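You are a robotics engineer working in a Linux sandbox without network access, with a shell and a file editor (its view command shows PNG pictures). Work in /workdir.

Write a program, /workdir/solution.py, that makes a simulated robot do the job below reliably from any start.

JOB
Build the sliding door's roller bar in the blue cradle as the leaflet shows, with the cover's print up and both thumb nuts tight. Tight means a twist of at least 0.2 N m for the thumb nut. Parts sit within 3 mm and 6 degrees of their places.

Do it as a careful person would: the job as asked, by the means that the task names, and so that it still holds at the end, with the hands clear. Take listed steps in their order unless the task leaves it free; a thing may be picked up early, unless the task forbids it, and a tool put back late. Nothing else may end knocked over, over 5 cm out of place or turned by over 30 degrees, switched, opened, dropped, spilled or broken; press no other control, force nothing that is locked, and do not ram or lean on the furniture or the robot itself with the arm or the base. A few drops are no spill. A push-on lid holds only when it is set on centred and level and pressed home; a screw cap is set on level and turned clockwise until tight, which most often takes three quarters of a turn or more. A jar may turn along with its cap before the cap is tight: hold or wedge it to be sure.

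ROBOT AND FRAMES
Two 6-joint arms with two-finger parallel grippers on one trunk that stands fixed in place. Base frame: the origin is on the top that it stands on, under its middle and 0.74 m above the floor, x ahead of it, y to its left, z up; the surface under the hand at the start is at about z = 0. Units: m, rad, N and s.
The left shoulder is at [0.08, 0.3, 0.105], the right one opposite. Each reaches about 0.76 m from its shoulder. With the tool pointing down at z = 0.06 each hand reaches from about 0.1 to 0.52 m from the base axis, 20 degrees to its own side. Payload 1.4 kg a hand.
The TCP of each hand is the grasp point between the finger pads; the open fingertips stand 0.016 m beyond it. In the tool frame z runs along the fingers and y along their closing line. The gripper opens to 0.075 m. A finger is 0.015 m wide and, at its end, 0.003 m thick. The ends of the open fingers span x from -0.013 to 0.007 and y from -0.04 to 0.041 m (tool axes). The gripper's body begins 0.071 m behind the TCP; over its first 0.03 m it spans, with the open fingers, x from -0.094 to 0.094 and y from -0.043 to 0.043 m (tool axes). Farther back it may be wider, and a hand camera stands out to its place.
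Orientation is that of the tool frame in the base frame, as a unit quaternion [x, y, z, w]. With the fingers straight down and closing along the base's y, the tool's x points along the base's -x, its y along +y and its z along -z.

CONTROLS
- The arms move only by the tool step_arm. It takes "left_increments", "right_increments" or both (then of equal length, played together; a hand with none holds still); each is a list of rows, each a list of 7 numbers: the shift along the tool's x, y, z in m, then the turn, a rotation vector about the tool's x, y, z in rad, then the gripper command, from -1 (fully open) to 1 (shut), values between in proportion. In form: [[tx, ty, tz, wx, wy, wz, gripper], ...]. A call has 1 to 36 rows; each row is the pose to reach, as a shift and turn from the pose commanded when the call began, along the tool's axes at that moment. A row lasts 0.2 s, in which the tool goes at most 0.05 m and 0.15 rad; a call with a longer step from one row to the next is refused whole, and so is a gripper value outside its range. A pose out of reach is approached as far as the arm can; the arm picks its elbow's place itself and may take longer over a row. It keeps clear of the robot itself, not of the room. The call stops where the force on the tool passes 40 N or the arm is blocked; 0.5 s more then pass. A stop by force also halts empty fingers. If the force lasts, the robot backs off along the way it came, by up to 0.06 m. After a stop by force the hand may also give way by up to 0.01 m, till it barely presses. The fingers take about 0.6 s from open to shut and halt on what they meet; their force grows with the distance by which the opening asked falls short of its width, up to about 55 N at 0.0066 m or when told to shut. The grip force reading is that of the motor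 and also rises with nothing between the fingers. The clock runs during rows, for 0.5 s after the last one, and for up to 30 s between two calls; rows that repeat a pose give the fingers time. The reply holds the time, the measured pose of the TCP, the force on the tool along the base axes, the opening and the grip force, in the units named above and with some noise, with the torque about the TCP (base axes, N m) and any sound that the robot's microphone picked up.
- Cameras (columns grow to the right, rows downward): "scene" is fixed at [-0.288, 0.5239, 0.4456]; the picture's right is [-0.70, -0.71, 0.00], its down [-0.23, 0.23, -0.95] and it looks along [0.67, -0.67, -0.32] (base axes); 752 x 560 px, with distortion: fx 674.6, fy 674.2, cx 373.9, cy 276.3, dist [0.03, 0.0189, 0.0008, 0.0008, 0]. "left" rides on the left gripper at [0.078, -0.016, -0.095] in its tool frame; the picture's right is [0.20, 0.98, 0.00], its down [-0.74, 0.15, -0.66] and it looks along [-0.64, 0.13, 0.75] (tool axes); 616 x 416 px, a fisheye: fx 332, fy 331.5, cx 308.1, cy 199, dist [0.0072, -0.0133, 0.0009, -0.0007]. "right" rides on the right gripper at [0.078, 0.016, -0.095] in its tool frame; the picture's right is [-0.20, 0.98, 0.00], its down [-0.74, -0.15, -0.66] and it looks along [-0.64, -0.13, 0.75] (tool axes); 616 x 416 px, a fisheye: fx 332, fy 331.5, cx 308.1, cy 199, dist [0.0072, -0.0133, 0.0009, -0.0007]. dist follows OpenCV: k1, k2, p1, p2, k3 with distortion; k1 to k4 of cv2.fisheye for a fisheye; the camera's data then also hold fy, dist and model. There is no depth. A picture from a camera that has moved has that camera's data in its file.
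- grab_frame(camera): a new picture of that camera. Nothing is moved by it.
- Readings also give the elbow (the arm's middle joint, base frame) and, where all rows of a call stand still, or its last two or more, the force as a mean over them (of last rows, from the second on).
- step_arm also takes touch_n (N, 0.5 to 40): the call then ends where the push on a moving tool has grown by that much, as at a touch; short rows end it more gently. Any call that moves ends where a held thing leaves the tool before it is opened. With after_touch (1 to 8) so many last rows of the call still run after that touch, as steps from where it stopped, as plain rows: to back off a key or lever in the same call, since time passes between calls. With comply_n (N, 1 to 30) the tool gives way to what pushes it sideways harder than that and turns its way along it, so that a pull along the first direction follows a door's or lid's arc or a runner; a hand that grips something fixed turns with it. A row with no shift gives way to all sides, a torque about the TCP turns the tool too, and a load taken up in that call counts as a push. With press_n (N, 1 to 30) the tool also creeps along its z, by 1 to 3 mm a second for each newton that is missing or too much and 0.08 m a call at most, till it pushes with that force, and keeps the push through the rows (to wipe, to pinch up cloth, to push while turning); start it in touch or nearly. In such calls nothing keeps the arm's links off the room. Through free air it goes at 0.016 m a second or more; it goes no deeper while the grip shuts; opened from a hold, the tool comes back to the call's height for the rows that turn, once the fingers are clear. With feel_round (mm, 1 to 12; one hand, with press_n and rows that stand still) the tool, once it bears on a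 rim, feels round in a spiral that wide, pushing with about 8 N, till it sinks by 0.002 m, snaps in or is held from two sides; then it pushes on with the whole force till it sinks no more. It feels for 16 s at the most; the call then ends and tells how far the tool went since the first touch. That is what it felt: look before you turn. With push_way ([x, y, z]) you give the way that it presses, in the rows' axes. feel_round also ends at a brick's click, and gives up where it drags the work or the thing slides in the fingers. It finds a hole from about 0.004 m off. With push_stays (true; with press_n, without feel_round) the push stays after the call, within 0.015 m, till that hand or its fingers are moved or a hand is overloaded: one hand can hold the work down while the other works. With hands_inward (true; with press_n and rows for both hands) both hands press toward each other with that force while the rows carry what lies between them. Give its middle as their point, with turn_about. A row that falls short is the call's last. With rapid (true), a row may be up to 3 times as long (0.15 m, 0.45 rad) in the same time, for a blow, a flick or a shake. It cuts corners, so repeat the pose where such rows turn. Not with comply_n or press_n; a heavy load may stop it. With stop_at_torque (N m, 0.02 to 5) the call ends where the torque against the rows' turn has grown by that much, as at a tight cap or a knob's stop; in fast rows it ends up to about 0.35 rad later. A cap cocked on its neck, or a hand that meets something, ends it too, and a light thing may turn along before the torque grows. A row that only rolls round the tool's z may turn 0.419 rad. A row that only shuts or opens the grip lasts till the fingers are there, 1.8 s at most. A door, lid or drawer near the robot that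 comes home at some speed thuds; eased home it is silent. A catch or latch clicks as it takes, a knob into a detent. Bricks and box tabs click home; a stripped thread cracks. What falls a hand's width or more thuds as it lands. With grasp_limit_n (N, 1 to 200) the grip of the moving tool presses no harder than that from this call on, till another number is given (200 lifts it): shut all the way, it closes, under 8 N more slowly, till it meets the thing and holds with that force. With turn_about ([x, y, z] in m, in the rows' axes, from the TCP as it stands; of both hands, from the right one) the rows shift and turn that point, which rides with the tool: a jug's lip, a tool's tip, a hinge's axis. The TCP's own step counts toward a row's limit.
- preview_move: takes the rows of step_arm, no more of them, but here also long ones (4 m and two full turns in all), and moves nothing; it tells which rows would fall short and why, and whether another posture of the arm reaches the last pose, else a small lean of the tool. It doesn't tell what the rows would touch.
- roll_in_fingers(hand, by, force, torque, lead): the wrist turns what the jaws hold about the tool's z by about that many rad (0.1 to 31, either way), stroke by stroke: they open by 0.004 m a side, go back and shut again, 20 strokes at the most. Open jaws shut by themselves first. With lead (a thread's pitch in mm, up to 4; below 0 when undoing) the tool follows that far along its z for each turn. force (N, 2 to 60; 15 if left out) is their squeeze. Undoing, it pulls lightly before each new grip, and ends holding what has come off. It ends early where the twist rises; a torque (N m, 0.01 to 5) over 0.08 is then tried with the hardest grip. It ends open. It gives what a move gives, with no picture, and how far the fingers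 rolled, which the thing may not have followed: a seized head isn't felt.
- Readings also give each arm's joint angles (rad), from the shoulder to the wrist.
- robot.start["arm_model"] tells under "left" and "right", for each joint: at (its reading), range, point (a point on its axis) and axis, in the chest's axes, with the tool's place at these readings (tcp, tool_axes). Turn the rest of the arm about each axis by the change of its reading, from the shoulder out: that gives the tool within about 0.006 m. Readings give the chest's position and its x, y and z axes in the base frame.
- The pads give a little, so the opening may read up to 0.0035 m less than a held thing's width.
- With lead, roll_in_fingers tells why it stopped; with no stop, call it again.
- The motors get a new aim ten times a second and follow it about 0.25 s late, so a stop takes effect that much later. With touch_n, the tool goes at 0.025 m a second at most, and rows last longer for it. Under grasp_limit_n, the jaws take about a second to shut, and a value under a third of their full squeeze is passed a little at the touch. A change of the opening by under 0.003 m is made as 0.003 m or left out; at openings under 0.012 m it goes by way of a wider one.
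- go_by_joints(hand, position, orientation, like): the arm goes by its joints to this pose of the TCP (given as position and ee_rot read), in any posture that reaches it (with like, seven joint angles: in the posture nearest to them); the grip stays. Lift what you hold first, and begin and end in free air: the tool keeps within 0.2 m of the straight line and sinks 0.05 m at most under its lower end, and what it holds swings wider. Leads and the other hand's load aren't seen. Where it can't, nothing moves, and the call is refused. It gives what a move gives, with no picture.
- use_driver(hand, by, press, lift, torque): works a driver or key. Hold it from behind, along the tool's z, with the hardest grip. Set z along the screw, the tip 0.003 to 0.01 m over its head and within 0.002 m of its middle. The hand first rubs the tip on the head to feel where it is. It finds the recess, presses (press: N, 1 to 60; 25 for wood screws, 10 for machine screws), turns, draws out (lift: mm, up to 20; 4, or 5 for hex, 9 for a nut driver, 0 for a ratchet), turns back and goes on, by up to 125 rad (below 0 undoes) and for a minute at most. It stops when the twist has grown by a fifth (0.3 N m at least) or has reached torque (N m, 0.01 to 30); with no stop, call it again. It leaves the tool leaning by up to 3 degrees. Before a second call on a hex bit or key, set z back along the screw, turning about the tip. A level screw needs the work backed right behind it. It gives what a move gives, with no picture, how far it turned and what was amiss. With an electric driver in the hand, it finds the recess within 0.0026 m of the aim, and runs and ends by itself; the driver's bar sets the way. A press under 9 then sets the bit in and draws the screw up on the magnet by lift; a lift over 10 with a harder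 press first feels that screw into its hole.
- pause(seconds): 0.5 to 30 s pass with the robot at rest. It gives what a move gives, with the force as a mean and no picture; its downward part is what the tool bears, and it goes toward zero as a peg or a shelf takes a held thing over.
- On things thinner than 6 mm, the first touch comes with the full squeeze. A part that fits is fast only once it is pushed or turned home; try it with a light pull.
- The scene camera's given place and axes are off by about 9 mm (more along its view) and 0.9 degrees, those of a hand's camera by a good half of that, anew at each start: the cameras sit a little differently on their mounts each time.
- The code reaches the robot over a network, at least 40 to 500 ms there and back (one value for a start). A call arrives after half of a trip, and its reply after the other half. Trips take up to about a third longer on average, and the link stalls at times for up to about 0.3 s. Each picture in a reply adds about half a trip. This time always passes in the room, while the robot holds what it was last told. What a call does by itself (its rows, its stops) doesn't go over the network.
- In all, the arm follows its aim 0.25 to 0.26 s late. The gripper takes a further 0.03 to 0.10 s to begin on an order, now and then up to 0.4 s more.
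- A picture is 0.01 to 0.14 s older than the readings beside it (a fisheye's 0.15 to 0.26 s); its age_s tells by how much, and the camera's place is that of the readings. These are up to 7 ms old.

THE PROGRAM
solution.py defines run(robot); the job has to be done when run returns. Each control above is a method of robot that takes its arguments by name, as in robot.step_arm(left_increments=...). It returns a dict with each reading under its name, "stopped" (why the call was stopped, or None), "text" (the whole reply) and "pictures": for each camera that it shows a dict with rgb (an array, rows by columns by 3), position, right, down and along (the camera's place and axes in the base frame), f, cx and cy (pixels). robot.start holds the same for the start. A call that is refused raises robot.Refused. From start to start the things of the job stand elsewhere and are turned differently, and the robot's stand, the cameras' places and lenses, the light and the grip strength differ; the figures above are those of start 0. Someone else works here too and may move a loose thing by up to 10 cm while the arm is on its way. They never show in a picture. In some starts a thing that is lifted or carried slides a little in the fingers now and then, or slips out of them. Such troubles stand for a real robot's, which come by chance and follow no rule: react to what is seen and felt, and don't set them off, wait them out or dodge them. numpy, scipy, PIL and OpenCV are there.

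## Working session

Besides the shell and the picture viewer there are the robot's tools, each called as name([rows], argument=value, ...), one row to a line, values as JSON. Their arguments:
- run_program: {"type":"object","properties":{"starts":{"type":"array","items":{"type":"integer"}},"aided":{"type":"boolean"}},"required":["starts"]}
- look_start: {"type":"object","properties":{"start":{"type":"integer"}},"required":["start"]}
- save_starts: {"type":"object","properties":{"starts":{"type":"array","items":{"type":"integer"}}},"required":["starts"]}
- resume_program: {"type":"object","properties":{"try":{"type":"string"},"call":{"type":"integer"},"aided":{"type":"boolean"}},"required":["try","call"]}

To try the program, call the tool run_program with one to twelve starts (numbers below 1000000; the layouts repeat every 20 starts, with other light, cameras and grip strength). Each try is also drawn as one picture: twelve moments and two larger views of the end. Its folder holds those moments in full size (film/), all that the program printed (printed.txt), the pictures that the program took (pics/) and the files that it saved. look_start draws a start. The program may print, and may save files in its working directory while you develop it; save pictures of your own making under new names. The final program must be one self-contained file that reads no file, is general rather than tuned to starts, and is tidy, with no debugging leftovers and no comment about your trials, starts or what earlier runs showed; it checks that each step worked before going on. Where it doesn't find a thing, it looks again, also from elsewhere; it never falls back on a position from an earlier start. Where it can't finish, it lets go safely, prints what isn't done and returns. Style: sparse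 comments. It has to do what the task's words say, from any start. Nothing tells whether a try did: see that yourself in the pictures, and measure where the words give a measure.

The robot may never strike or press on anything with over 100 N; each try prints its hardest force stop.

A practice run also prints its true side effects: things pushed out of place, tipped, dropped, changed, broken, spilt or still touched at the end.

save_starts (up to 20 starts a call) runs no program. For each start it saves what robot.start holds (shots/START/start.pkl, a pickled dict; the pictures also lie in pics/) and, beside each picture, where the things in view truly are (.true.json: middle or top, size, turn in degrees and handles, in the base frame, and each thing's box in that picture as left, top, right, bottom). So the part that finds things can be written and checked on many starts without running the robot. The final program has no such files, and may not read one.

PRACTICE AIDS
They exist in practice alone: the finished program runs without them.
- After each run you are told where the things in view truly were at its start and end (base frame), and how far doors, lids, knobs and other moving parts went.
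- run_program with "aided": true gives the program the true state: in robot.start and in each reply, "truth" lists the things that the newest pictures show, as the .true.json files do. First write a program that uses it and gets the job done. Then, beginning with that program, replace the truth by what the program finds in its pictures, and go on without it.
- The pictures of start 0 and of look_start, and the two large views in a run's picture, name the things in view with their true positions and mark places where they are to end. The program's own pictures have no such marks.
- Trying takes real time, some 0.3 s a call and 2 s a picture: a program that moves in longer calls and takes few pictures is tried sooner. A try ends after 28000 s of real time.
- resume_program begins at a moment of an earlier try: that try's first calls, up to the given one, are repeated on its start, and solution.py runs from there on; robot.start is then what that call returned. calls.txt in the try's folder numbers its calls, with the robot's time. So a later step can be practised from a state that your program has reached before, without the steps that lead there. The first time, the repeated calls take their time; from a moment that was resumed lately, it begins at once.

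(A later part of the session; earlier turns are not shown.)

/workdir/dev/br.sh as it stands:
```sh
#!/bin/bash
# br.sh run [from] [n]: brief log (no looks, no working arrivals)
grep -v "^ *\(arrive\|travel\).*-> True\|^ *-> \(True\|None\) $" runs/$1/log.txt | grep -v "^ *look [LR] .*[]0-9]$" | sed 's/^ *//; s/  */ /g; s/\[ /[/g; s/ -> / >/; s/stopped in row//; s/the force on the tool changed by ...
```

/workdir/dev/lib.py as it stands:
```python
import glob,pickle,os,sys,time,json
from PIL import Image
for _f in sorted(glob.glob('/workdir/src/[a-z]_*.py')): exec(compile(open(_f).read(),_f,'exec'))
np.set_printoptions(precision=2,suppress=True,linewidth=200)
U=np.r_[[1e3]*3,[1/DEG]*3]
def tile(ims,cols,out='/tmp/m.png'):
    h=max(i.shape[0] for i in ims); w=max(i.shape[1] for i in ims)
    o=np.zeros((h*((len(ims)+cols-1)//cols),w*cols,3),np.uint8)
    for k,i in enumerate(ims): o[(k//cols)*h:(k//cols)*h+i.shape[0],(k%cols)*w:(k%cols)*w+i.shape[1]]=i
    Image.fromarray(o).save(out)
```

run_program(starts=[41,47,48,49,51,54,55,56,58,59], aided=true)

```text
start 41: the program ran to its end; ended at 608 s after 223 calls; force stops 0; side effects: none; picture: runs/027_start41/film.png
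truly, at the start (base frame, m): axle plate middle [0.604, 0.542, 0.033], turned -81.0 degrees; flanged bush middle [0.257, 0.352, 0.008], turned -125.0 degrees; grooved wheel middle [0.344, -0.188, 0.006], turned -52.0 degrees; flanged bush middle [0.532, 0.39, 0.008], turned -13.0 degrees; grooved wheel middle [0.183, 0.288, 0.006], turned 75.0 degrees; flanged bush middle [0.786, 0.188, 0.008], turned 46.0 degrees; grooved wheel middle [0.246, 0.113, 0.006], turned -101.0 degrees; flanged bush middle [0.566, 0.57, 0.008], turned -99.0 degrees; grooved wheel middle [0.104, -0.08, 0.006], turned 139.0 degrees; spacer sleeve middle [0.605, 0.342, 0.008], turned -123.0 degrees; end buffer middle [0.609, 0.529, 0.008], turned -55.0 degrees; spacer sleeve middle [0.459, 0.429, 0.008], turned -153.0 degrees; end buffer middle [0.49, 0.103, 0.008], turned -68.0 degrees; track guide middle [0.424, 0.328, 0.008], turned 50.0 degrees; cover plate middle [0.322, -0.104, 0.016], turned -133.0 degrees; thumb nut middle [0.189, -0.058, 0.007], turned 134.0 degrees
truly, at the end (base frame, m): axle plate middle [0.41, 0.155, 0.042], turned -135.0 degrees; flanged bush middle [0.477, 0.237, 0.036], turned -91.0 degrees; grooved wheel middle [0.344, -0.188, 0.006], turned -52.0 degrees; flanged bush middle [0.434, 0.194, 0.036], turned -44.0 degrees; grooved wheel middle [0.183, 0.288, 0.006], turned 75.0 degrees; flanged bush middle [0.781, 0.189, 0.008], turned 47.0 degrees; grooved wheel middle [0.246, 0.113, 0.006], turned -101.0 degrees; flanged bush middle [0.371, 0.131, 0.036], turned -132.0 degrees; grooved wheel middle [0.104, -0.08, 0.006], turned 139.0 degrees; spacer sleeve middle [0.605, 0.342, 0.008], turned -123.0 degrees; end buffer middle [0.609, 0.529, 0.008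], turned -55.0 degrees; spacer sleeve middle [0.459, 0.429, 0.008], turned -153.0 degrees; end buffer middle [0.49, 0.103, 0.008], turned -68.0 degrees; track guide middle [0.424, 0.328, 0.008], turned 50.0 degrees; cover plate middle [0.322, -0.104, 0.016], turned -133.0 degrees; thumb nut middle [0.189, -0.058, 0.007], turned 134.0 degrees
Not done: bush, wheel, wheel, wheel, wheel, spacer, spacer, guide, buffer, buffer, cover, nut, nut
calls 223 pics 79 sim 608 cpu 40

start 47: the program ran to its end; ended at 903 s after 375 calls; force stops 0; side effects: none; picture: runs/027_start47/film.png
truly, at the start (base frame, m): axle plate middle [0.28, -0.239, 0.026], turned 133.0 degrees; flanged bush middle [0.205, -0.067, 0.008], turned -8.0 degrees; grooved wheel middle [0.524, -0.497, 0.006], turned 128.0 degrees; flanged bush middle [0.322, -0.144, 0.008], turned 64.0 degrees; grooved wheel middle [0.671, -0.407, 0.006], turned 123.0 degrees; flanged bush middle [0.215, -0.206, 0.008], turned 111.0 degrees; grooved wheel middle [0.493, -0.141, 0.006], turned -168.0 degrees; flanged bush middle [0.17, 0.113, 0.008], turned 2.0 degrees; grooved wheel middle [0.343, -0.449, 0.006], turned -142.0 degrees; spacer sleeve middle [0.376, 0.188, 0.008], turned -153.0 degrees; end buffer middle [0.277, -0.174, 0.008], turned -65.0 degrees; spacer sleeve middle [0.192, -0.007, 0.008], turned 96.0 degrees; end buffer middle [-0.004, -0.175, 0.008], turned -125.0 degrees; track guide middle [0.502, -0.404, 0.008], turned 78.0 degrees; cover plate middle [0.645, -0.167, 0.016], turned -41.0 degrees; thumb nut middle [0.585, -0.293, 0.007], turned 153.0 degrees
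truly, at the end (base frame, m): axle plate middle [0.41, -0.156, 0.042], turned -45.0 degrees; flanged bush middle [0.329, -0.088, 0.036], turned -70.0 degrees; grooved wheel middle [0.434, -0.194, 0.036], turned 171.0 degrees; flanged bush middle [0.477, -0.237, 0.036], turned 16.0 degrees; grooved wheel middle [0.476, -0.237, 0.036], turned 136.0 degrees; flanged bush middle [0.371, -0.131, 0.036], turned 123.0 degrees; grooved wheel middle [0.371, -0.131, 0.036], turned -155.0 degrees; flanged bush middle [0.435, -0.194, 0.036], turned -61.0 degrees; grooved wheel middle [0.329, -0.088, 0.036], turned -99.0 degrees; spacer sleeve middle [0.471, -0.2, 0.036], turned 116.0 degrees; end buffer middle [0.31, -0.055, 0.036], turned -45.0 degrees; spacer sleeve middle [0.365, -0.094, 0.036], turned 49.0 degrees; end buffer middle [-0.004, -0.175, 0.008], turned -125.0 degrees; track guide middle [0.404, -0.162, 0.036], turned -45.0 degrees; cover plate middle [0.645, -0.167, 0.016], turned -41.0 degrees; thumb nut middle [0.585, -0.293, 0.007], turned 153.0 degrees
(), like=np.insert(arm.q, 2, 0).tolist())
              ^^^^^^^^^^^^^^^^^^^^^^^^^^^^^^^^^^^^^^^^^^^^^^^^^^^^^^^^^^^^^^^^^^^^^^^^^^^^^^^^^^^^^^^^^^^^^^^^^^^^^^^^
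  File "solution.py", line 1256, in call
    reply = getattr(self.robot, name)(**arguments)
  File "solution.py", line 1848, in f
    try: d=getattr(s.r,name)(**kw)
           ~~~~~~~~~~~~~~~~~^^^^^^
           ~~~~~~~~~~~~^^
Refused: it found no way there; nothing moved

calls 374 pics 110 sim 902 cpu 58

start 48: the program ran to its end; ended at 1577 s after 609 calls; force stops 0; side effects: none; picture: runs/027_start48/film.png
truly, at the start (base frame, m): axle plate middle [0.256, -0.111, 0.023], turned 102.0 degrees; flanged bush middle [0.352, 0.151, 0.008], turned -47.0 degrees; grooved wheel middle [0.275, -0.479, 0.006], turned 93.0 degrees; flanged bush middle [0.101, 0.025, 0.008], turned -108.0 degrees; grooved wheel middle [0.206, -0.365, 0.006], turned -42.0 degrees; flanged bush middle [0.502, 0.108, 0.008], turned 171.0 degrees; grooved wheel middle [0.233, -0.28, 0.006], turned -169.0 degrees; flanged bush middle [0.124, 0.069, 0.008], turned 149.0 degrees; grooved wheel middle [0.369, -0.681, 0.006], turned 71.0 degrees; spacer sleeve middle [0.115, 0.169, 0.008], turned 171.0 degrees; end buffer middle [0.396, 0.002, 0.008], turned -178.0 degrees; spacer sleeve middle [0.202, 0.102, 0.008], turned -160.0 degrees; end buffer middle [0.407, 0.191, 0.008], turned 114.0 degrees; track guide middle [0.182, -0.606, 0.008], turned -105.0 degrees; cover plate middle [0.442, -0.329, 0.016], turned -95.0 degrees; thumb nut middle [0.175, -0.42, 0.007], turned 11.0 degrees
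truly, at the end (base frame, m): axle plate middle [0.33, -0.25, 0.042], turned -90.0 degrees; flanged bush middle [0.32, -0.205, 0.036], turned -107.0 degrees; grooved wheel middle [0.319, -0.295, 0.036], turned 93.0 degrees; grooved wheel middle [0.32, -0.205, 0.036], turned 33.0 degrees; flanged bush middle [0.32, -0.295, 0.036], turned 104.0 degrees; grooved wheel middle [0.321, -0.145, 0.036], turned -139.0 degrees; flanged bush middle [0.321, -0.145, 0.036], turned 135.0 degrees; grooved wheel middle [0.319, -0.355, 0.036], turned 105.0 degrees; spacer sleeve middle [0.341, -0.325, 0.036], turned 65.0 degrees; end buffer middle [0.329, -0.392, 0.036], turned 89.0 degrees; spacer sleeve middle [0.342, -0.175, 0.036], turned 157.0 degrees; end buffer middle [0.331, -0.108, 0.036], turned 89.0 degrees; track guide middle [0.321, -0.25, 0.036], turned -90.0 degrees; cover plate middle [0.33, -0.25, 0.046], turned -90.0 degrees; thumb nut middle [0.342, -0.325, 0.055], turned 23.0 degrees; thumb nut middle [0.343, -0.175, 0.055], turned 60.0 degrees
calls 609 pics 145 sim 1577 cpu 57

start 49: the program ran to its end; ended at 557 s after 229 calls; force stops 0; side effects: none; picture: runs/027_start49/film.png
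truly, at the start (base frame, m): axle plate middle [0.385, 0.456, 0.018], turned -132.0 degrees; flanged bush middle [0.63, 0.561, 0.008], turned 98.0 degrees; grooved wheel middle [-0.036, 0.134, 0.006], turned 50.0 degrees; flanged bush middle [0.361, 0.343, 0.008], turned 167.0 degrees; grooved wheel middle [0.094, 0.084, 0.006], turned -17.0 degrees; flanged bush middle [0.211, 0.308, 0.008], turned 70.0 degrees; grooved wheel middle [0.305, -0.12, 0.006], turned 49.0 degrees; flanged bush middle [0.635, 0.501, 0.008], turned 174.0 degrees; grooved wheel middle [0.159, 0.059, 0.006], turned -130.0 degrees; spacer sleeve middle [0.519, 0.381, 0.008], turned -99.0 degrees; end buffer middle [0.674, 0.402, 0.008], turned 81.0 degrees; spacer sleeve middle [0.576, 0.165, 0.008], turned -82.0 degrees; end buffer middle [0.428, 0.612, 0.008], turned 100.0 degrees; track guide middle [0.449, 0.188, 0.008], turned -167.0 degrees; cover plate middle [0.29, -0.007, 0.016], turned -135.0 degrees; thumb nut middle [0.147, 0.228, 0.007], turned 167.0 degrees
truly, at the end (base frame, m): axle plate middle [0.339, 0.226, 0.042], turned -135.0 degrees; flanged bush middle [0.639, 0.521, 0.008], turned 104.0 degrees; grooved wheel middle [-0.036, 0.134, 0.006], turned 50.0 degrees; flanged bush middle [0.406, 0.307, 0.036], turned -167.0 degrees; grooved wheel middle [0.094, 0.084, 0.006], turned -17.0 degrees; flanged bush middle [0.364, 0.264, 0.036], turned 40.0 degrees; grooved wheel middle [0.305, -0.12, 0.006], turned 49.0 degrees; flanged bush middle [0.663, 0.522, 0.008], turned 177.0 degrees; grooved wheel middle [0.159, 0.059, 0.006], turned -130.0 degrees; spacer sleeve middle [0.519, 0.381, 0.008], turned -99.0 degrees; end buffer middle [0.674, 0.402, 0.008], turned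 81.0 degrees; spacer sleeve middle [0.576, 0.165, 0.008], turned -82.0 degrees; end buffer middle [0.428, 0.612, 0.008], turned 100.0 degrees; track guide middle [0.449, 0.188, 0.008], turned -167.0 degrees; cover plate middle [0.29, -0.007, 0.016], turned -135.0 degrees; thumb nut middle [0.147, 0.228, 0.007], turned 167.0 degrees
Not done: bush, bush, wheel, wheel, wheel, wheel, spacer, spacer, guide, buffer, buffer, cover, nut, nut
calls 229 pics 68 sim 557 cpu 55

start 51: the program ran to its end; ended at 1652 s after 606 calls; force stops 0; side effects: none; picture: runs/027_start51/film.png
truly, at the start (base frame, m): axle plate middle [0.468, 0.136, 0.032], turned 66.0 degrees; flanged bush middle [0.258, 0.223, 0.008], turned -104.0 degrees; grooved wheel middle [0.207, -0.206, 0.006], turned 150.0 degrees; flanged bush middle [0.151, -0.055, 0.008], turned 161.0 degrees; flanged bush middle [0.229, -0.076, 0.008], turned 62.0 degrees; flanged bush middle [0.453, 0.248, 0.008], turned -6.0 degrees; grooved wheel middle [0.21, -0.285, 0.006], turned -67.0 degrees; spacer sleeve middle [0.189, -0.082, 0.008], turned -135.0 degrees; end buffer middle [0.52, -0.045, 0.008], turned -75.0 degrees; spacer sleeve middle [0.238, 0.015, 0.008], turned 84.0 degrees; end buffer middle [0.256, 0.078, 0.008], turned -86.0 degrees; track guide middle [0.24, -0.131, 0.008], turned -37.0 degrees; cover plate middle [0.481, -0.246, 0.016], turned -103.0 degrees; thumb nut middle [0.368, -0.388, 0.007], turned -156.0 degrees; thumb nut middle [0.296, -0.439, 0.007], turned -26.0 degrees; plate rest middle [0.481, -0.246, 0.007], turned -103.0 degrees
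truly, at the end (base frame, m): axle plate middle [0.33, -0.15, 0.042], turned -90.0 degrees; grooved wheel middle [0.321, -0.045, 0.036], turned 165.0 degrees; flanged bush middle [0.32, -0.105, 0.036], turned 148.0 degrees; grooved wheel middle [0.32, -0.255, 0.036], turned -90.0 degrees; flanged bush middle [0.321, -0.045, 0.036], turned 61.0 degrees; grooved wheel middle [0.32, -0.195, 0.036], turned -4.0 degrees; flanged bush middle [0.319, -0.255, 0.036], turned -75.0 degrees; grooved wheel middle [0.321, -0.105, 0.036], turned -7.0 degrees; spacer sleeve middle [0.343, -0.076, 0.036], turned -149.0 degrees; end buffer middle [0.329, -0.292, 0.036], turned -90.0 degrees; spacer sleeve middle [0.341, -0.226, 0.036], turned 54.0 degrees; end buffer middle [0.331, -0.008, 0.036], turned -91.0 degrees; track guide middle [0.321, -0.15, 0.036], turned -91.0 degrees; cover plate middle [0.329, -0.15, 0.046], turned -90.0 degrees; thumb nut middle [0.343, -0.075, 0.055], turned -127.0 degrees; thumb nut middle [0.342, -0.225, 0.055], turned -18.0 degrees
calls 606 pics 150 sim 1652 cpu 74

start 54: the program ran to its end; ended at 1528 s after 595 calls; force stops 0; side effects: none; picture: runs/027_start54/film.png
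truly, at the start (base frame, m): axle plate middle [0.17, -0.033, 0.028], turned 75.0 degrees; flanged bush middle [0.448, 0.399, 0.008], turned 179.0 degrees; grooved wheel middle [0.151, -0.076, 0.006], turned 73.0 degrees; flanged bush middle [0.219, 0.198, 0.008], turned 70.0 degrees; grooved wheel middle [0.373, -0.263, 0.006], turned 119.0 degrees; flanged bush middle [0.213, 0.389, 0.008], turned -159.0 degrees; grooved wheel middle [0.239, -0.402, 0.006], turned -34.0 degrees; spacer sleeve middle [0.447, 0.288, 0.008], turned -79.0 degrees; end buffer middle [0.339, 0.212, 0.008], turned -93.0 degrees; spacer sleeve middle [0.546, 0.169, 0.008], turned 81.0 degrees; end buffer middle [0.23, 0.294, 0.008], turned 159.0 degrees; track guide middle [0.478, -0.001, 0.008], turned -155.0 degrees; cover plate middle [0.46, -0.25, 0.016], turned -90.0 degrees; thumb nut middle [0.297, -0.314, 0.007], turned -157.0 degrees; thumb nut middle [0.361, -0.354, 0.007], turned 136.0 degrees; plate rest middle [0.46, -0.25, 0.007], turned -90.0 degrees
truly, at the end (base frame, m): axle plate middle [0.33, -0.05, 0.042], turned -90.0 degrees; grooved wheel middle [0.32, -0.155, 0.036], turned 44.0 degrees; grooved wheel middle [0.32, -0.004, 0.036], turned 164.0 degrees; grooved wheel middle [0.32, -0.095, 0.036], turned 56.0 degrees; flanged bush middle [0.32, -0.094, 0.036], turned 96.0 degrees; grooved wheel middle [0.321, 0.056, 0.036], turned 43.0 degrees; end buffer middle [0.331, 0.092, 0.036], turned -91.0 degrees; spacer sleeve middle [0.341, -0.125, 0.036], turned 5.0 degrees; end buffer middle [0.329, -0.192, 0.036], turned 90.0 degrees; track guide middle [0.321, -0.05, 0.036], turned -90.0 degrees; cover plate middle [0.33, -0.049, 0.046], turned -90.0 degrees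; thumb nut middle [0.342, 0.025, 0.055], turned 171.0 degrees; plate rest middle [0.46, -0.25, 0.007], turned -90.0 degrees; plate rest middle [0.468, 0.15, 0.007], turned -85.0 degrees
calls 595 pics 145 sim 1528 cpu 60

start 55: the program ran to its end; ended at 461 s after 168 calls; force stops 0; side effects: none; picture: runs/027_start55/film.png
truly, at the start (base frame, m): axle plate middle [0.423, 0.52, 0.027], turned -174.0 degrees; flanged bush middle [0.13, 0.376, 0.008], turned 126.0 degrees; grooved wheel middle [0.249, -0.059, 0.006], turned -50.0 degrees; flanged bush middle [-0.014, 0.474, 0.008], turned 72.0 degrees; grooved wheel middle [0.249, -0.228, 0.006], turned -85.0 degrees; flanged bush middle [0.121, 0.532, 0.008], turned -38.0 degrees; grooved wheel middle [0.471, 0.007, 0.006], turned 44.0 degrees; flanged bush middle [0.207, 0.495, 0.008], turned -38.0 degrees; grooved wheel middle [0.16, -0.094, 0.006], turned 92.0 degrees; spacer sleeve middle [0.358, 0.676, 0.008], turned -37.0 degrees; end buffer middle [0.298, 0.666, 0.008], turned -177.0 degrees; spacer sleeve middle [0.142, 0.602, 0.008], turned -6.0 degrees; track guide middle [0.389, -0.186, 0.008], turned 33.0 degrees; cover plate middle [0.373, 0.045, 0.016], turned -96.0 degrees; thumb nut middle [0.149, 0.041, 0.007], turned -79.0 degrees; thumb nut middle [0.236, -0.177, 0.007], turned 101.0 degrees
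truly, at the end (base frame, m): axle plate middle [0.28, 0.2, 0.042], turned -90.0 degrees; flanged bush middle [0.13, 0.376, 0.008], turned 126.0 degrees; flanged bush middle [0.269, 0.155, 0.036], turned -99.0 degrees; grooved wheel middle [0.249, -0.228, 0.006], turned -85.0 degrees; flanged bush middle [0.269, 0.245, 0.036], turned -159.0 degrees; grooved wheel middle [0.471, 0.007, 0.006], turned 44.0 degrees; spacer sleeve middle [0.358, 0.676, 0.008], turned -37.0 degrees; end buffer middle [0.298, 0.666, 0.008], turned -177.0 degrees; spacer sleeve middle [0.142, 0.602, 0.008], turned -6.0 degrees; track guide middle [0.389, -0.186, 0.008], turned 33.0 degrees; cover plate middle [0.373, 0.045, 0.016], turned -96.0 degrees; thumb nut middle [0.236, -0.177, 0.007], turned 101.0 degrees; plate rest middle [0.452, 0.411, 0.007], turned -87.0 degrees; plate rest middle [0.373, 0.045, 0.007], turned -96.0 degrees; box of wood screws middle [0.59, -0.31, 0.026], turned -81.0 degrees
Not done: bush, wheel, wheel, wheel, wheel, spacer, spacer, guide, buffer, buffer, cover, nut, nut
calls 168 pics 60 sim 461 cpu 25

start 56: the program ran to its end; ended at 1743 s after 679 calls; force stops 0; side effects: none; picture: runs/027_start56/film.png
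truly, at the start (base frame, m): axle plate middle [0.39, 0.328, 0.019], turned 165.0 degrees; flanged bush middle [0.288, 0.081, 0.008], turned -142.0 degrees; grooved wheel middle [0.196, -0.209, 0.006], turned -37.0 degrees; flanged bush middle [0.481, -0.101, 0.008], turned 61.0 degrees; grooved wheel middle [0.192, -0.34, 0.006], turned -126.0 degrees; flanged bush middle [0.265, 0.328, 0.008], turned 64.0 degrees; grooved wheel middle [0.327, -0.366, 0.006], turned -9.0 degrees; flanged bush middle [0.348, 0.188, 0.008], turned 117.0 degrees; grooved wheel middle [0.313, -0.492, 0.006], turned -59.0 degrees; spacer sleeve middle [0.184, 0.01, 0.008], turned 76.0 degrees; end buffer middle [0.162, -0.062, 0.008], turned 100.0 degrees; spacer sleeve middle [0.106, 0.14, 0.008], turned 46.0 degrees; end buffer middle [0.585, 0.119, 0.008], turned 110.0 degrees; track guide middle [0.227, -0.46, 0.008], turned 72.0 degrees; cover plate middle [0.464, -0.352, 0.016], turned -90.0 degrees; thumb nut middle [0.396, -0.325, 0.007], turned 14.0 degrees
truly, at the end (base frame, m): axle plate middle [0.33, -0.15, 0.042], turned -90.0 degrees; flanged bush middle [0.321, -0.045, 0.036], turned -153.0 degrees; grooved wheel middle [0.322, -0.045, 0.036], turned -22.0 degrees; flanged bush middle [0.321, -0.105, 0.036], turned 62.0 degrees; grooved wheel middle [0.319, -0.254, 0.036], turned -36.0 degrees; grooved wheel middle [0.321, -0.105, 0.036], turned 81.0 degrees; grooved wheel middle [0.32, -0.195, 0.036], turned 1.0 degrees; end buffer middle [0.332, -0.008, 0.036], turned 89.0 degrees; end buffer middle [0.328, -0.292, 0.036], turned -90.0 degrees; track guide middle [0.321, -0.15, 0.036], turned -90.0 degrees; cover plate middle [0.329, -0.15, 0.046], turned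 -90.0 degrees; thumb nut middle [0.342, -0.225, 0.055], turned 2.0 degrees; thumb nut middle [0.343, -0.075, 0.055], turned -42.0 degrees; plate rest middle [0.464, -0.352, 0.007], turned -90.0 degrees
calls 679 pics 164 sim 1743 cpu 78

start 58: the program ran to its end; ended at 604 s after 244 calls; force stops 1, the hardest at 45 N; side effects: none; picture: runs/027_start58/film.png
truly, at the start (base frame, m): axle plate middle [0.198, 0.084, 0.018], turned 91.0 degrees; flanged bush middle [0.389, 0.121, 0.008], turned 108.0 degrees; grooved wheel middle [0.227, -0.543, 0.006], turned -171.0 degrees; flanged bush middle [0.295, 0.089, 0.008], turned -161.0 degrees; flanged bush middle [0.272, -0.093, 0.008], turned 49.0 degrees; grooved wheel middle [0.25, -0.183, 0.006], turned -93.0 degrees; flanged bush middle [0.279, 0.233, 0.008], turned 24.0 degrees; grooved wheel middle [0.186, -0.116, 0.006], turned 82.0 degrees; spacer sleeve middle [0.434, 0.257, 0.008], turned -165.0 degrees; end buffer middle [0.129, 0.174, 0.008], turned 148.0 degrees; spacer sleeve middle [0.337, 0.129, 0.008], turned 140.0 degrees; end buffer middle [0.282, 0.139, 0.008], turned -82.0 degrees; track guide middle [0.477, -0.126, 0.008], turned 174.0 degrees; cover plate middle [0.484, -0.38, 0.016], turned -93.0 degrees; thumb nut middle [0.4, -0.237, 0.007], turned 82.0 degrees; thumb nut middle [0.302, -0.56, 0.007], turned 15.0 degrees
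truly, at the end (base frame, m): axle plate middle [0.33, -0.15, 0.042], turned -90.0 degrees; flanged bush middle [0.32, -0.045, 0.036], turned 76.0 degrees; grooved wheel middle [0.227, -0.543, 0.006], turned -171.0 degrees; flanged bush middle [0.32, -0.195, 0.036], turned 153.0 degrees; grooved wheel middle [0.161, -0.344, 0.006], turned 159.0 degrees; flanged bush middle [0.32, -0.105, 0.036], turned 51.0 degrees; grooved wheel middle [0.25, -0.183, 0.006], turned -93.0 degrees; flanged bush middle [0.15, 0.032, 0.008], turned -177.0 degrees; grooved wheel middle [0.186, -0.116, 0.006], turned 82.0 degrees; spacer sleeve middle [0.434, 0.257, 0.008], turned -165.0 degrees; end buffer middle [0.129, 0.174, 0.008], turned 148.0 degrees; spacer sleeve middle [0.337, 0.129, 0.008], turned 140.0 degrees; end buffer middle [0.282, 0.139, 0.008], turned -82.0 degrees; track guide middle [0.477, -0.126, 0.008], turned 174.0 degrees; cover plate middle [0.484, -0.38, 0.016], turned -93.0 degrees; thumb nut middle [0.4, -0.237, 0.007], turned 82.0 degrees
Not done: bush, wheel, wheel, wheel, wheel, spacer, spacer, guide, buffer, buffer, cover, nut, nut
calls 244 pics 81 sim 604 cpu 48

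start 59: the program ran to its end; ended at 1801 s after 638 calls; force stops 0; side effects: none; picture: runs/027_start59/film.png
truly, at the start (base frame, m): axle plate middle [0.301, 0.104, 0.028], turned -57.0 degrees; flanged bush middle [0.307, -0.172, 0.008], turned -6.0 degrees; grooved wheel middle [0.45, -0.068, 0.006], turned 147.0 degrees; flanged bush middle [0.105, 0.075, 0.008], turned -139.0 degrees; grooved wheel middle [0.57, -0.49, 0.006], turned -25.0 degrees; flanged bush middle [0.195, -0.191, 0.008], turned -31.0 degrees; grooved wheel middle [0.31, -0.353, 0.006], turned 108.0 degrees; flanged bush middle [0.241, -0.318, 0.008], turned 143.0 degrees; grooved wheel middle [0.726, -0.406, 0.006], turned 131.0 degrees; end buffer middle [0.185, -0.063, 0.008], turned -18.0 degrees; spacer sleeve middle [0.054, -0.083, 0.008], turned -121.0 degrees; end buffer middle [0.131, 0.133, 0.008], turned 8.0 degrees; track guide middle [0.356, -0.23, 0.008], turned -130.0 degrees; cover plate middle [0.643, -0.205, 0.016], turned -45.0 degrees; thumb nut middle [0.5, -0.153, 0.007], turned 72.0 degrees; thumb nut middle [0.467, -0.385, 0.007], turned 74.0 degrees
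truly, at the end (base frame, m): axle plate middle [0.41, -0.156, 0.042], turned -45.0 degrees; flanged bush middle [0.329, -0.089, 0.036], turned -6.0 degrees; grooved wheel middle [0.371, -0.131, 0.036], turned 148.0 degrees; flanged bush middle [0.477, -0.237, 0.036], turned 132.0 degrees; grooved wheel middle [0.435, -0.194, 0.036], turned 6.0 degrees; flanged bush middle [0.371, -0.131, 0.036], turned 30.0 degrees; grooved wheel middle [0.329, -0.089, 0.036], turned 140.0 degrees; flanged bush middle [0.434, -0.195, 0.036], turned 159.0 degrees; grooved wheel middle [0.477, -0.237, 0.036], turned 147.0 degrees; spacer sleeve middle [0.366, -0.094, 0.036], turned -124.0 degrees; end buffer middle [0.309, -0.055, 0.036], turned -45.0 degrees; spacer sleeve middle [0.471, -0.2, 0.036], turned 135.0 degrees; end buffer middle [0.511, -0.256, 0.036], turned -45.0 degrees; track guide middle [0.403, -0.162, 0.036], turned -45.0 degrees; cover plate middle [0.411, -0.156, 0.046], turned -45.0 degrees; thumb nut middle [0.472, -0.2, 0.055], turned 40.0 degrees
calls 638 pics 158 sim 1801 cpu 69
```

```bash
cd /workdir; dev/br.sh 027_start41 45 45 200
```

```text
plan bush@[-105 -10] >(1.41 bush[240 351 0] L 5 T[241 351 20] None) pitch 0 lean 0 width 14
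plan bush@[-105 -10] >(1.35 bush[240 351 0] L 5 T[241 351 20] None) pitch 0 lean 0 width 14
[241 #90] grasp (1.35 bush[240 351 0] L 5 T[241 351 20] None)
-> bush(held) width 12.3
[251 #94] insert L bush@[-105 -10]
hover [0.8 0.7 24.9 0.3 -1.2 0. ]
down [0.7 0.5 0.1 0.2 -0.7 0. ]
looked [0.2 -0.2 0.8 0.2 -1.2 0. ]
released [0.1 -0.3 0.3 0.8 0.6 -0. ] 1
[279 #106] fit bush@[-45 -10]
plan bush@[-45 -10] >(1.87 bush[516 390 0] L 6 T[515 390 21] None) pitch 10 lean 0 width 14
plan bush@[-45 -10] >(10.7 bush[553 570 0] L 8 T[549 568 21] None) pitch 25 lean 0 width 14
plan bush@[-45 -10] >(15.8 bush[766 189 0] L -12 T[774 186 21] T[660 217 0]) pitch 0 lean 58
plan bush@[-45 -10] >(19.4 bush[784 183 0] L -12 T[794 179 20] T[750 192 0]) pitch 0 lean 63
plan bush@[-45 -10] >(19 bush[786 182 0] L -12 T[795 179 20] T[752 191 0]) pitch 0 lean 63
[308 #115] rake (19 bush[786 182 0] L -12 T[795 179 20] T[752 191 0])
plan bush@[-45 -10] >(16.1 bush[776 187 0] L -1 T[784 188 21] T[666 187 0]) pitch 0 lean -58
plan bush@[-45 -10] >(4.31 bush[519 391 0] L 6 T[518 391 21] None) pitch 10 lean 0 width 14
plan bush@[-45 -10] >(2.81 bush[521 391 0] L 6 T[520 390 21] None) pitch 10 lean 0 width 14
[353 #127] grasp (2.81 bush[521 391 0] L 6 T[520 390 21] None)
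-> bush(held) width 12.9
[363 #131] insert L bush@[-45 -10]
hover [-1.5 0. 22.1 0. -0.4 -0. ]
hover [-0.1 0.4 22.1 0.1 -0.6 0. ]
down [-0.2 -0.1 0.4 0. 0.1 -0. ]
looked [0.2 -0. 0.6 0.2 -0.4 0. ]
released [0.1 -0. 0.3 0.7 -1.2 0. ] 1
[391 #144] fit bush@[45 -10]
plan bush@[45 -10] >(6.08 bush[552 568 0] L 8 T[549 567 21] None) pitch 25 lean 0 width 14
plan bush@[45 -10] >(10.3 bush[553 573 0] L 9 T[549 570 21] T[400 400 0]) pitch 31 lean 0 width 14
plan bush@[45 -10] >(8.76 bush[555 571 0] L 9 T[551 568 21] T[400 400 0]) pitch 31 lean 0 width 14
[447 #164] grasp (8.76 bush[555 571 0] L 9 T[551 568 21] T[400 400 0])
-> bush(held) width 12.6
[463 #169] set_down L T[400 400 0]
plan bush@[45 -10] >(1.91 bush[399 399 0] L 5 T[399 399 20] None) pitch 0 lean 0 width 14
plan bush@[45 -10] >(1.54 bush[398 399 0] L 5 T[399 399 20] None) pitch 0 lean 0 width 14
[489 #179] grasp (1.54 bush[398 399 0] L 5 T[399 399 20] None)
-> bush(held) width 12.3
[499 #183] insert L bush@[45 -10]
hover [0.8 0.4 24.3 0.6 -0.9 0. ]
down [-0.7 0.7 0.7 0.1 0.1 0. ]
looked [-0.3 0.1 0.7 0.3 -0.1 0. ]
released [-0.4 0.2 0.2 0.8 -1. 0. ] 1
[525 #194] fit bush@[105 -10]
-> False 
```

```bash
cd /workdir && grep -n "REFUSED" runs/027_start47/log.txt; grep -v "^ *\(arrive\|travel\).*-> True" runs/027_start47/log.txt | grep -B22 -m1 REFUSED | cut -c1-260
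```

```text
401:  REFUSED go_by_joints it found no way there; nothing moved
    -> buffer(held) width 37.3
  [855 #357] insert R buffer@[-142    0]
    look R -> {buffer:0.45 wheel:1.00 bush:1.00} #359 jump [-0.2  0.3 -0.1 -0.1 -0.  -0. ] slid [ 0.8 -0.1  1.   0.  -1.6 -0.1]
    refind  buffer(held)   -> 0.914 
    refound [-3.5 -0.   6.9  0.1  6.8  0.2] 0.914
    look R -> {buffer:0.88 wheel:0.98 bush:0.78} #361 jump [ 0.1  0.1 -0.1 -0.   0.  -0. ] slid [-0.1 -0.   0.   0.  -0.3  0. ]
    hover [ 0.1  0.8 13.6 -0.1 -0.1  0. ]
    down [ 0.4  0.6 -0.2  0.  -0.1  0. ]
    look R -> {buffer:0.77 wheel:0.96 bush:0.78} #364 jump [ 0.2 -0.1  0.1  0.   0.  -0. ] slid [ 0.1  0.  -0.2  0.  -0.1  0. ]
    looked [-0.2  0.3  0.1 -0.1 -0.2 -0. ]
    look R -> {buffer:0.82 wheel:1.00 bush:0.44} #368 jump [-0.5 -0.   0.   0.  -0.1 -0. ]
    released [-0.1 -0.7 -0.1 -0.4 -0.5 -0.1] 0.822
    -> True 
  -> True 
[875 #368] fit buffer@[142   0]
  plan buffer@[142   0] -> (6.26 buffer[  -9 -170    0] R 17 T[ -12 -168   21] T[150   0   0]) pitch -20 lean 0 width 22
  arrive R T[ -12 -168   56] afar=True -> False miss [325.4 102.8  38.8  -0.9 -26.6  10.1]
  plan buffer@[142   0] -> (6.86 buffer[  -9 -170    0] L 23 T[ -13 -168   21] T[150 -25   0]) pitch 31 lean 0 width 22
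  #373 step_arm {} F [-0.1, 6.0, -2.3] T 0.0 w 0.0522 | left hand out of reach, approached as far as the arm can: row 5 (row 5: the arm would meet the other arm; short by 0.004 m and 0.0 rad)
  #374 step_arm {} F [0.8, 6.5, -2.3] T 0.0 w 0.0522 | left hand out of reach, approached as far as the arm can: row 1 (row 1: the arm would meet the other arm; short by 0.004 m and 0.0 rad)
  arrive L T[ -13 -168   56] afar=True -> False miss [122.6  22.4  60.1 -14.5   6.5 -45.4]
  plan buffer@[142   0] -> (8.13 buffer[  -9 -170    0] R 16 T[ -13 -167   20] T[175   0   0]) pitch -29 lean 0 width 22
  REFUSED go_by_joints it found no way there; nothing moved
```

```bash
cd /workdir && ls -l --time-style=full-iso runs/026_start40/log.pkl runs/027_start*/log.pkl runs/027_start41/dump_*fit.pkl | awk '{print $7,$9}' | cut -c1-8,19-; grep -v "^ *\(travel\).*-> True" runs/027_start41/log.txt | sed -n '/#106\] fit/,/#127\] grasp/p' | cut -c1-220;  grep -v "^ *\(travel\).*-> True" runs/027_start41/log.txt | sed -n '/#194\] fit/,$p' | cut -c1-180
```

```text
03:28:37 runs/026_start40/log.pkl
03:37:31 runs/027_start41/dump_106_fit.pkl
03:39:13 runs/027_start41/dump_144_fit.pkl
03:41:26 runs/027_start41/dump_194_fit.pkl
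03:34:55 runs/027_start41/dump_49_fit.pkl
03:36:38 runs/027_start41/dump_88_fit.pkl
03:42:33 runs/027_start41/log.pkl
03:50:00 runs/027_start47/log.pkl
04:12:58 runs/027_start48/log.pkl
03:41:54 runs/027_start49/log.pkl
04:15:30 runs/027_start51/log.pkl
04:12:23 runs/027_start54/log.pkl
03:39:52 runs/027_start55/log.pkl
04:18:40 runs/027_start56/log.pkl
03:42:11 runs/027_start58/log.pkl
04:22:52 runs/027_start59/log.pkl
[279 #106] fit bush@[-45 -10]
  plan bush@[-45 -10] -> (1.87 bush[516 390   0] L 6 T[515 390  21] None) pitch 10 lean 0 width 14
  arrive L T[515 390  56] afar=True -> True miss [-1.   0.3  0.6  0.2  0.2 -0.2]
  look L -> {bush:0.26 spacer:0.15 spacer:1.00} #108 jump [-0.5  2.2  1.3 -0.3 -0.   0.1] new ['bush[553 570   0]']
  plan bush@[-45 -10] -> (10.7 bush[553 570   0] L 8 T[549 568  21] None) pitch 25 lean 0 width 14
  arrive L T[549 568  56] afar=True -> True miss [-0.  -1.  -1.2  0.3  0.3  0.4]
  look L -> {bush:0.14 buffer:1.00} #110 jump [-0.4  1.  -0.7 -0.  -0.2 -0.1]
  plan bush@[-45 -10] -> (15.8 bush[766 189   0] L -12 T[774 186  21] T[660 217   0]) pitch 0 lean 58
  arrive L T[774 186  37] afar=True -> True miss [-0.7 -0.1  5.6 -0.6  0.1  0.1]
  look L -> {bush:0.77} #113 jump [-2.   1.6 -0.2 -0.2 -0.3 -0. ] new ['bush[784 183   0]'] gone ['bush[766 189   0]']
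  plan bush@[-45 -10] -> (19.4 bush[784 183   0] L -12 T[794 179  20] T[750 192   0]) pitch 0 lean 63
  arrive L T[794 179  36] afar=True -> True miss [-0.9  0.2  1.   0.3  0.  -0.1]
  look L -> {bush:0.72} #115 jump [-0.1 -0.9  0.2  0.1 -0.  -0. ]
  plan bush@[-45 -10] -> (19 bush[786 182   0] L -12 T[795 179  20] T[752 191   0]) pitch 0 lean 63
  [308 #115] rake (19 bush[786 182   0] L -12 T[795 179  20] T[752 191   0])
    arrive L T[795 179  20] -> True miss [-0.4 -0.4  0.5 -0.2  0.1  0. ]
    look L -> {bush:0.53} #119 jump [ 0.   0.1 -0.  -0.   0.   0. ]
    -> None 
  plan bush@[-45 -10] -> (16.1 bush[776 187   0] L -1 T[784 188  21] T[666 187   0]) pitch 0 lean -58
  arrive L T[784 188  37] afar=True -> True miss [-0.  -0.1 -2.2 -0.3  0.1 -0.1]
  look L -> {bush:0.27} #122 jump [-0.5  0.6  0.2 -0.1 -0.   0. ]
  look L -> {bush:1.00 spacer:1.00} #124 jump [-1.4 -0.5 -0.4  0.1 -0.3  0.1] new ['bush[548 568   0]', 'bush[519 391   0]']
  plan bush@[-45 -10] -> (4.31 bush[519 391   0] L 6 T[518 391  21] None) pitch 10 lean 0 width 14
  arrive L T[518 391  56] afar=True -> True miss [ 1.4  1.2  2.5 -0.2 -0.7 -0.4]
  look L -> {bush:0.97 spacer:1.00 spacer:1.00} #127 jump [ 1.8  1.3  1.1 -0.3  0.5  0. ] new ['spacer[448 429   0]'] gone ['spacer[442 429   0]']
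  plan bush@[-45 -10] -> (2.81 bush[521 391   0] L 6 T[520 390  21] None) pitch 10 lean 0 width 14
  [353 #127] grasp (2.81 bush[521 391   0] L 6 T[520 390  21] None)
[525 #194] fit bush@[105 -10]
  look L -> {plate:0.94 cradle:1.00 wheel:1.00} #196 jump [ 0.8  0.3  0.4 -0.   0.3 -0.1]
  look L -> {plate:0.92 cradle:1.00 bush:1.00} #198 jump [-1.  -0.3 -0.4  0.  -0.3 -0. ]
  look L -> {wheel:1.00 wheel:1.00 plate:0.88} #200 jump [ 0.1  0.5  0.4 -0.1  0.1  0.1]
  look L -> {spacer:1.00 buffer:1.00} #202 jump [-1.1 -1.7 -0.3  0.3 -0.3  0.4]
  look L -> {wheel:1.00 nut:1.00 plate:0.91} #204 jump [ 2.8  0.9  0.1 -0.3  0.7 -0.4]
  look L -> {cover:0.97 wheel:1.00} #206 jump [-1.3 -0.2  0.4  0.  -0.3 -0.1]
  look L -> {wheel:1.00 wheel:1.00 nut:1.00} #208 jump [-0.2  0.1 -0.2  0.  -0.1 -0.1]
  look L -> {plate:1.00 cradle:1.00 buffer:1.00} #210 jump [-0.4 -0.8  0.3  0.1 -0.1  0. ]
  look L -> {buffer:1.00 spacer:1.00} #212 jump [-1.1 -0.7 -0.6  0.1 -0.3  0.3]
  look R -> {cover:0.90 wheel:1.00 nut:1.00} #214 jump [-0.5  0.2  0.  -0.2 -0.2  0.1]
  look L -> {guide:1.00 plate:0.94 cradle:1.00} #216 jump [ 1.6  0.8  0.2 -0.2  0.4 -0.2]
  look R -> {wheel:1.00 cover:0.84 nut:0.93} #218 jump [ 0.3  0.5  0.1 -0.1  0.1 -0.1]
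  look R -> {wheel:1.00 plate:0.95 cradle:1.00} #221 jump [ 0.  -0.5  0.3  0.2  0.  -0. ]
  -> False 
```

```bash
cd /workdir && cat dev/snap.py dev/tr.py; rm -f /tmp/m.png; OMP_NUM_THREADS=1 python3 dev/snap.py runs/027_start41 0.9 108 110 113 115 119 122; python3 dev/tr.py 027_start41 bush 110 124 | cut -c1-200
```

```text
"""snap helpers: state(run,call) -> (scene, view) as before that picture was absorbed"""
import sys; sys.path.insert(0,'/workdir/dev')
from lib import *
_C={}; RES=1
def snaps(run):
    if run not in _C:
        f=open(run+'/snaps.pkl','rb'); S=[]
        while True:
            try: S.append(pickle.load(f))
            except Exception: break
        _C[run]=S,pickle.load(open(run+'/log.pkl','rb'))
    return _C[run]
def pic(run,k,side):
    return np.array(Image.open(sorted(glob.glob('%s/pics/*_%s.png'%(run,side)),key=lambda f:int(f.split('/')[-1].split('_')[0]))[k-os.path.exists(run+'/dump_0_fit.pkl')*RES]).convert('RGB'))
def state(run,call):
    S,L=snaps(run); c,side,k,b=[s for s in S if s[0]==call][-1]; d=pickle.loads(b)
    arms=[Arm(L[0][2],s) for s in('left','right')] if 'arm_model' in L[0][2] and len(L[0][2]['pictures'])>1 else dump(glob.glob(run+'/dump_0_fit.pkl')[0])[0].arms; W=Scene(arms); A={a.side:a for a in arms}
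    for a,x in zip(arms,d['arms']): vars(a).update(x)
    W.cov=d['cov'].astype(float)
    for x in d['things']:
        t=Thing(x['kind'],x['pose']); vars(t).update(x); t.setbacks=collections.Counter(); t.holder=A.get(x['holder']); W.things.append(t)
        if t.holder: t.holder.held=t
    v=View.__new__(View); vars(v).update(d['view']); v.arm=A[side]; v.rgb=pic(run,k,side); v.classify(); return W,v
def dump(f):
    class P(pickle.Unpickler):
        def persistent_load(s,k): return globals()[k[6:]] if k.startswith('class ') else SHAPES.get(k)
        def find_class(s,m,n): return globals()[n] if n in('Builder','Arm','Chain','Scene','Thing','View','Blob','Step','Plan') else super().find_class(m,n)
    r=P(open(f,'rb')).load()
    for t in r[0].scene.things: vars(t).setdefault('given_up',False)
    return r
def overlay(W,v,scale=3,at=None,half=(100,70),dots=True):
    im=cv2.resize(np.ascontiguousarray(v.rgb),None,fx=scale,fy=scale,interpolation=cv2.INTER_CUBIC); B=W.blockers(v)
    for sh,T in B if dots else []:
        i,o=W.visible_edges(v,sh,T,B)
        for (u,w),oo in zip(v.project(apply(T,sh.points[i])),o):
            if oo or sh not in(PALM,*FINGERS.values()): cv2.circle(im,(int(((u+.5)*scale-.5)*16),int(((w+.5)*scale-.5)*16)),max(12,5*scale),(0,255,0) if oo else (255,0,255),-1,cv2.LINE_AA,4)
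    if at is not None:
        u,w=np.clip(v.project(apply(inv(v.pose),at)),half,v.corner-half).astype(int); im=im[(w-half[1])*scale:(w+half[1])*scale,(u-half[0])*scale:(u+half[0])*scale]
    return np.ascontiguousarray(im[::-1,::-1])
def tcp(v): return apply(v.arm.hand_at(v.q,v.slack),PAD)
if __name__=='__main__':
    a=sys.argv; run=a[1]; scale=int(a[2]); ims=[]; raw='raw' in a
    for c in [x for x in a[3:] if x.isdigit()]:
        W,v=state(run,int(c)); f=W.absorb(v); print(c,' '.join('%s:%.2f'%(t.kind,x) for t,x in f.items()))
        ims.append(overlay(W,v,scale,tcp(v) if scale>1 else None,(320//scale,220//scale),not raw))
    tile(ims,2)
"""tr.py run word from to : truth of things with that word, at pictures"""
import sys,pickle,numpy as np
L=pickle.load(open('/workdir/runs/'+sys.argv[1]+'/log.pkl','rb')); last=None
for i in range(int(sys.argv[3]),min(int(sys.argv[4])+1,len(L))):
    n,k,d=L[i]
    r=[(*(np.array(t['centre'])*1e3).round().astype(int).tolist(),int(t['yaw']),t['tilt']) for t in d.get('truth') or [] if sys.argv[2] in t['name']]
    if n=='grab_frame' and r and r!=last: print(i,*r); last=r
110 (477, 237, 36, -91, 0) (532, 390, 8, -13, 0) (786, 188, 8, 46, 0) (564, 569, 8, -98, 0)
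119 (477, 237, 36, -91, 0) (532, 390, 8, -13, 0) (784, 189, 8, 47, 0) (564, 569, 8, -98, 0)
124 (477, 237, 36, -91, 0) (532, 390, 8, -13, 0) (781, 189, 8, 47, 0) (564, 569, 8, -98, 0)Traceback (most recent call last):
  File "/workdir/dev/snap.py", line 42, in <module>
    a=sys.argv; run=a[1]; scale=int(a[2]); ims=[]; raw='raw' in a
                                ~~~^^^^^^
ValueError: invalid literal for int() with base 10: '0.9'
```

```bash
cd /workdir && rm -f /tmp/m.png; OMP_NUM_THREADS=1 python3 dev/snap.py runs/027_start41 2 108 110 113 115 119 122
```

```text
108 bush:0.26 spacer:0.15 cradle:0.27 plate:0.41 spacer:1.00 bush:1.00
110 buffer:1.00 bush:0.14
113 bush:0.77
115 bush:0.72
119 bush:0.53
122 bush:0.27
```

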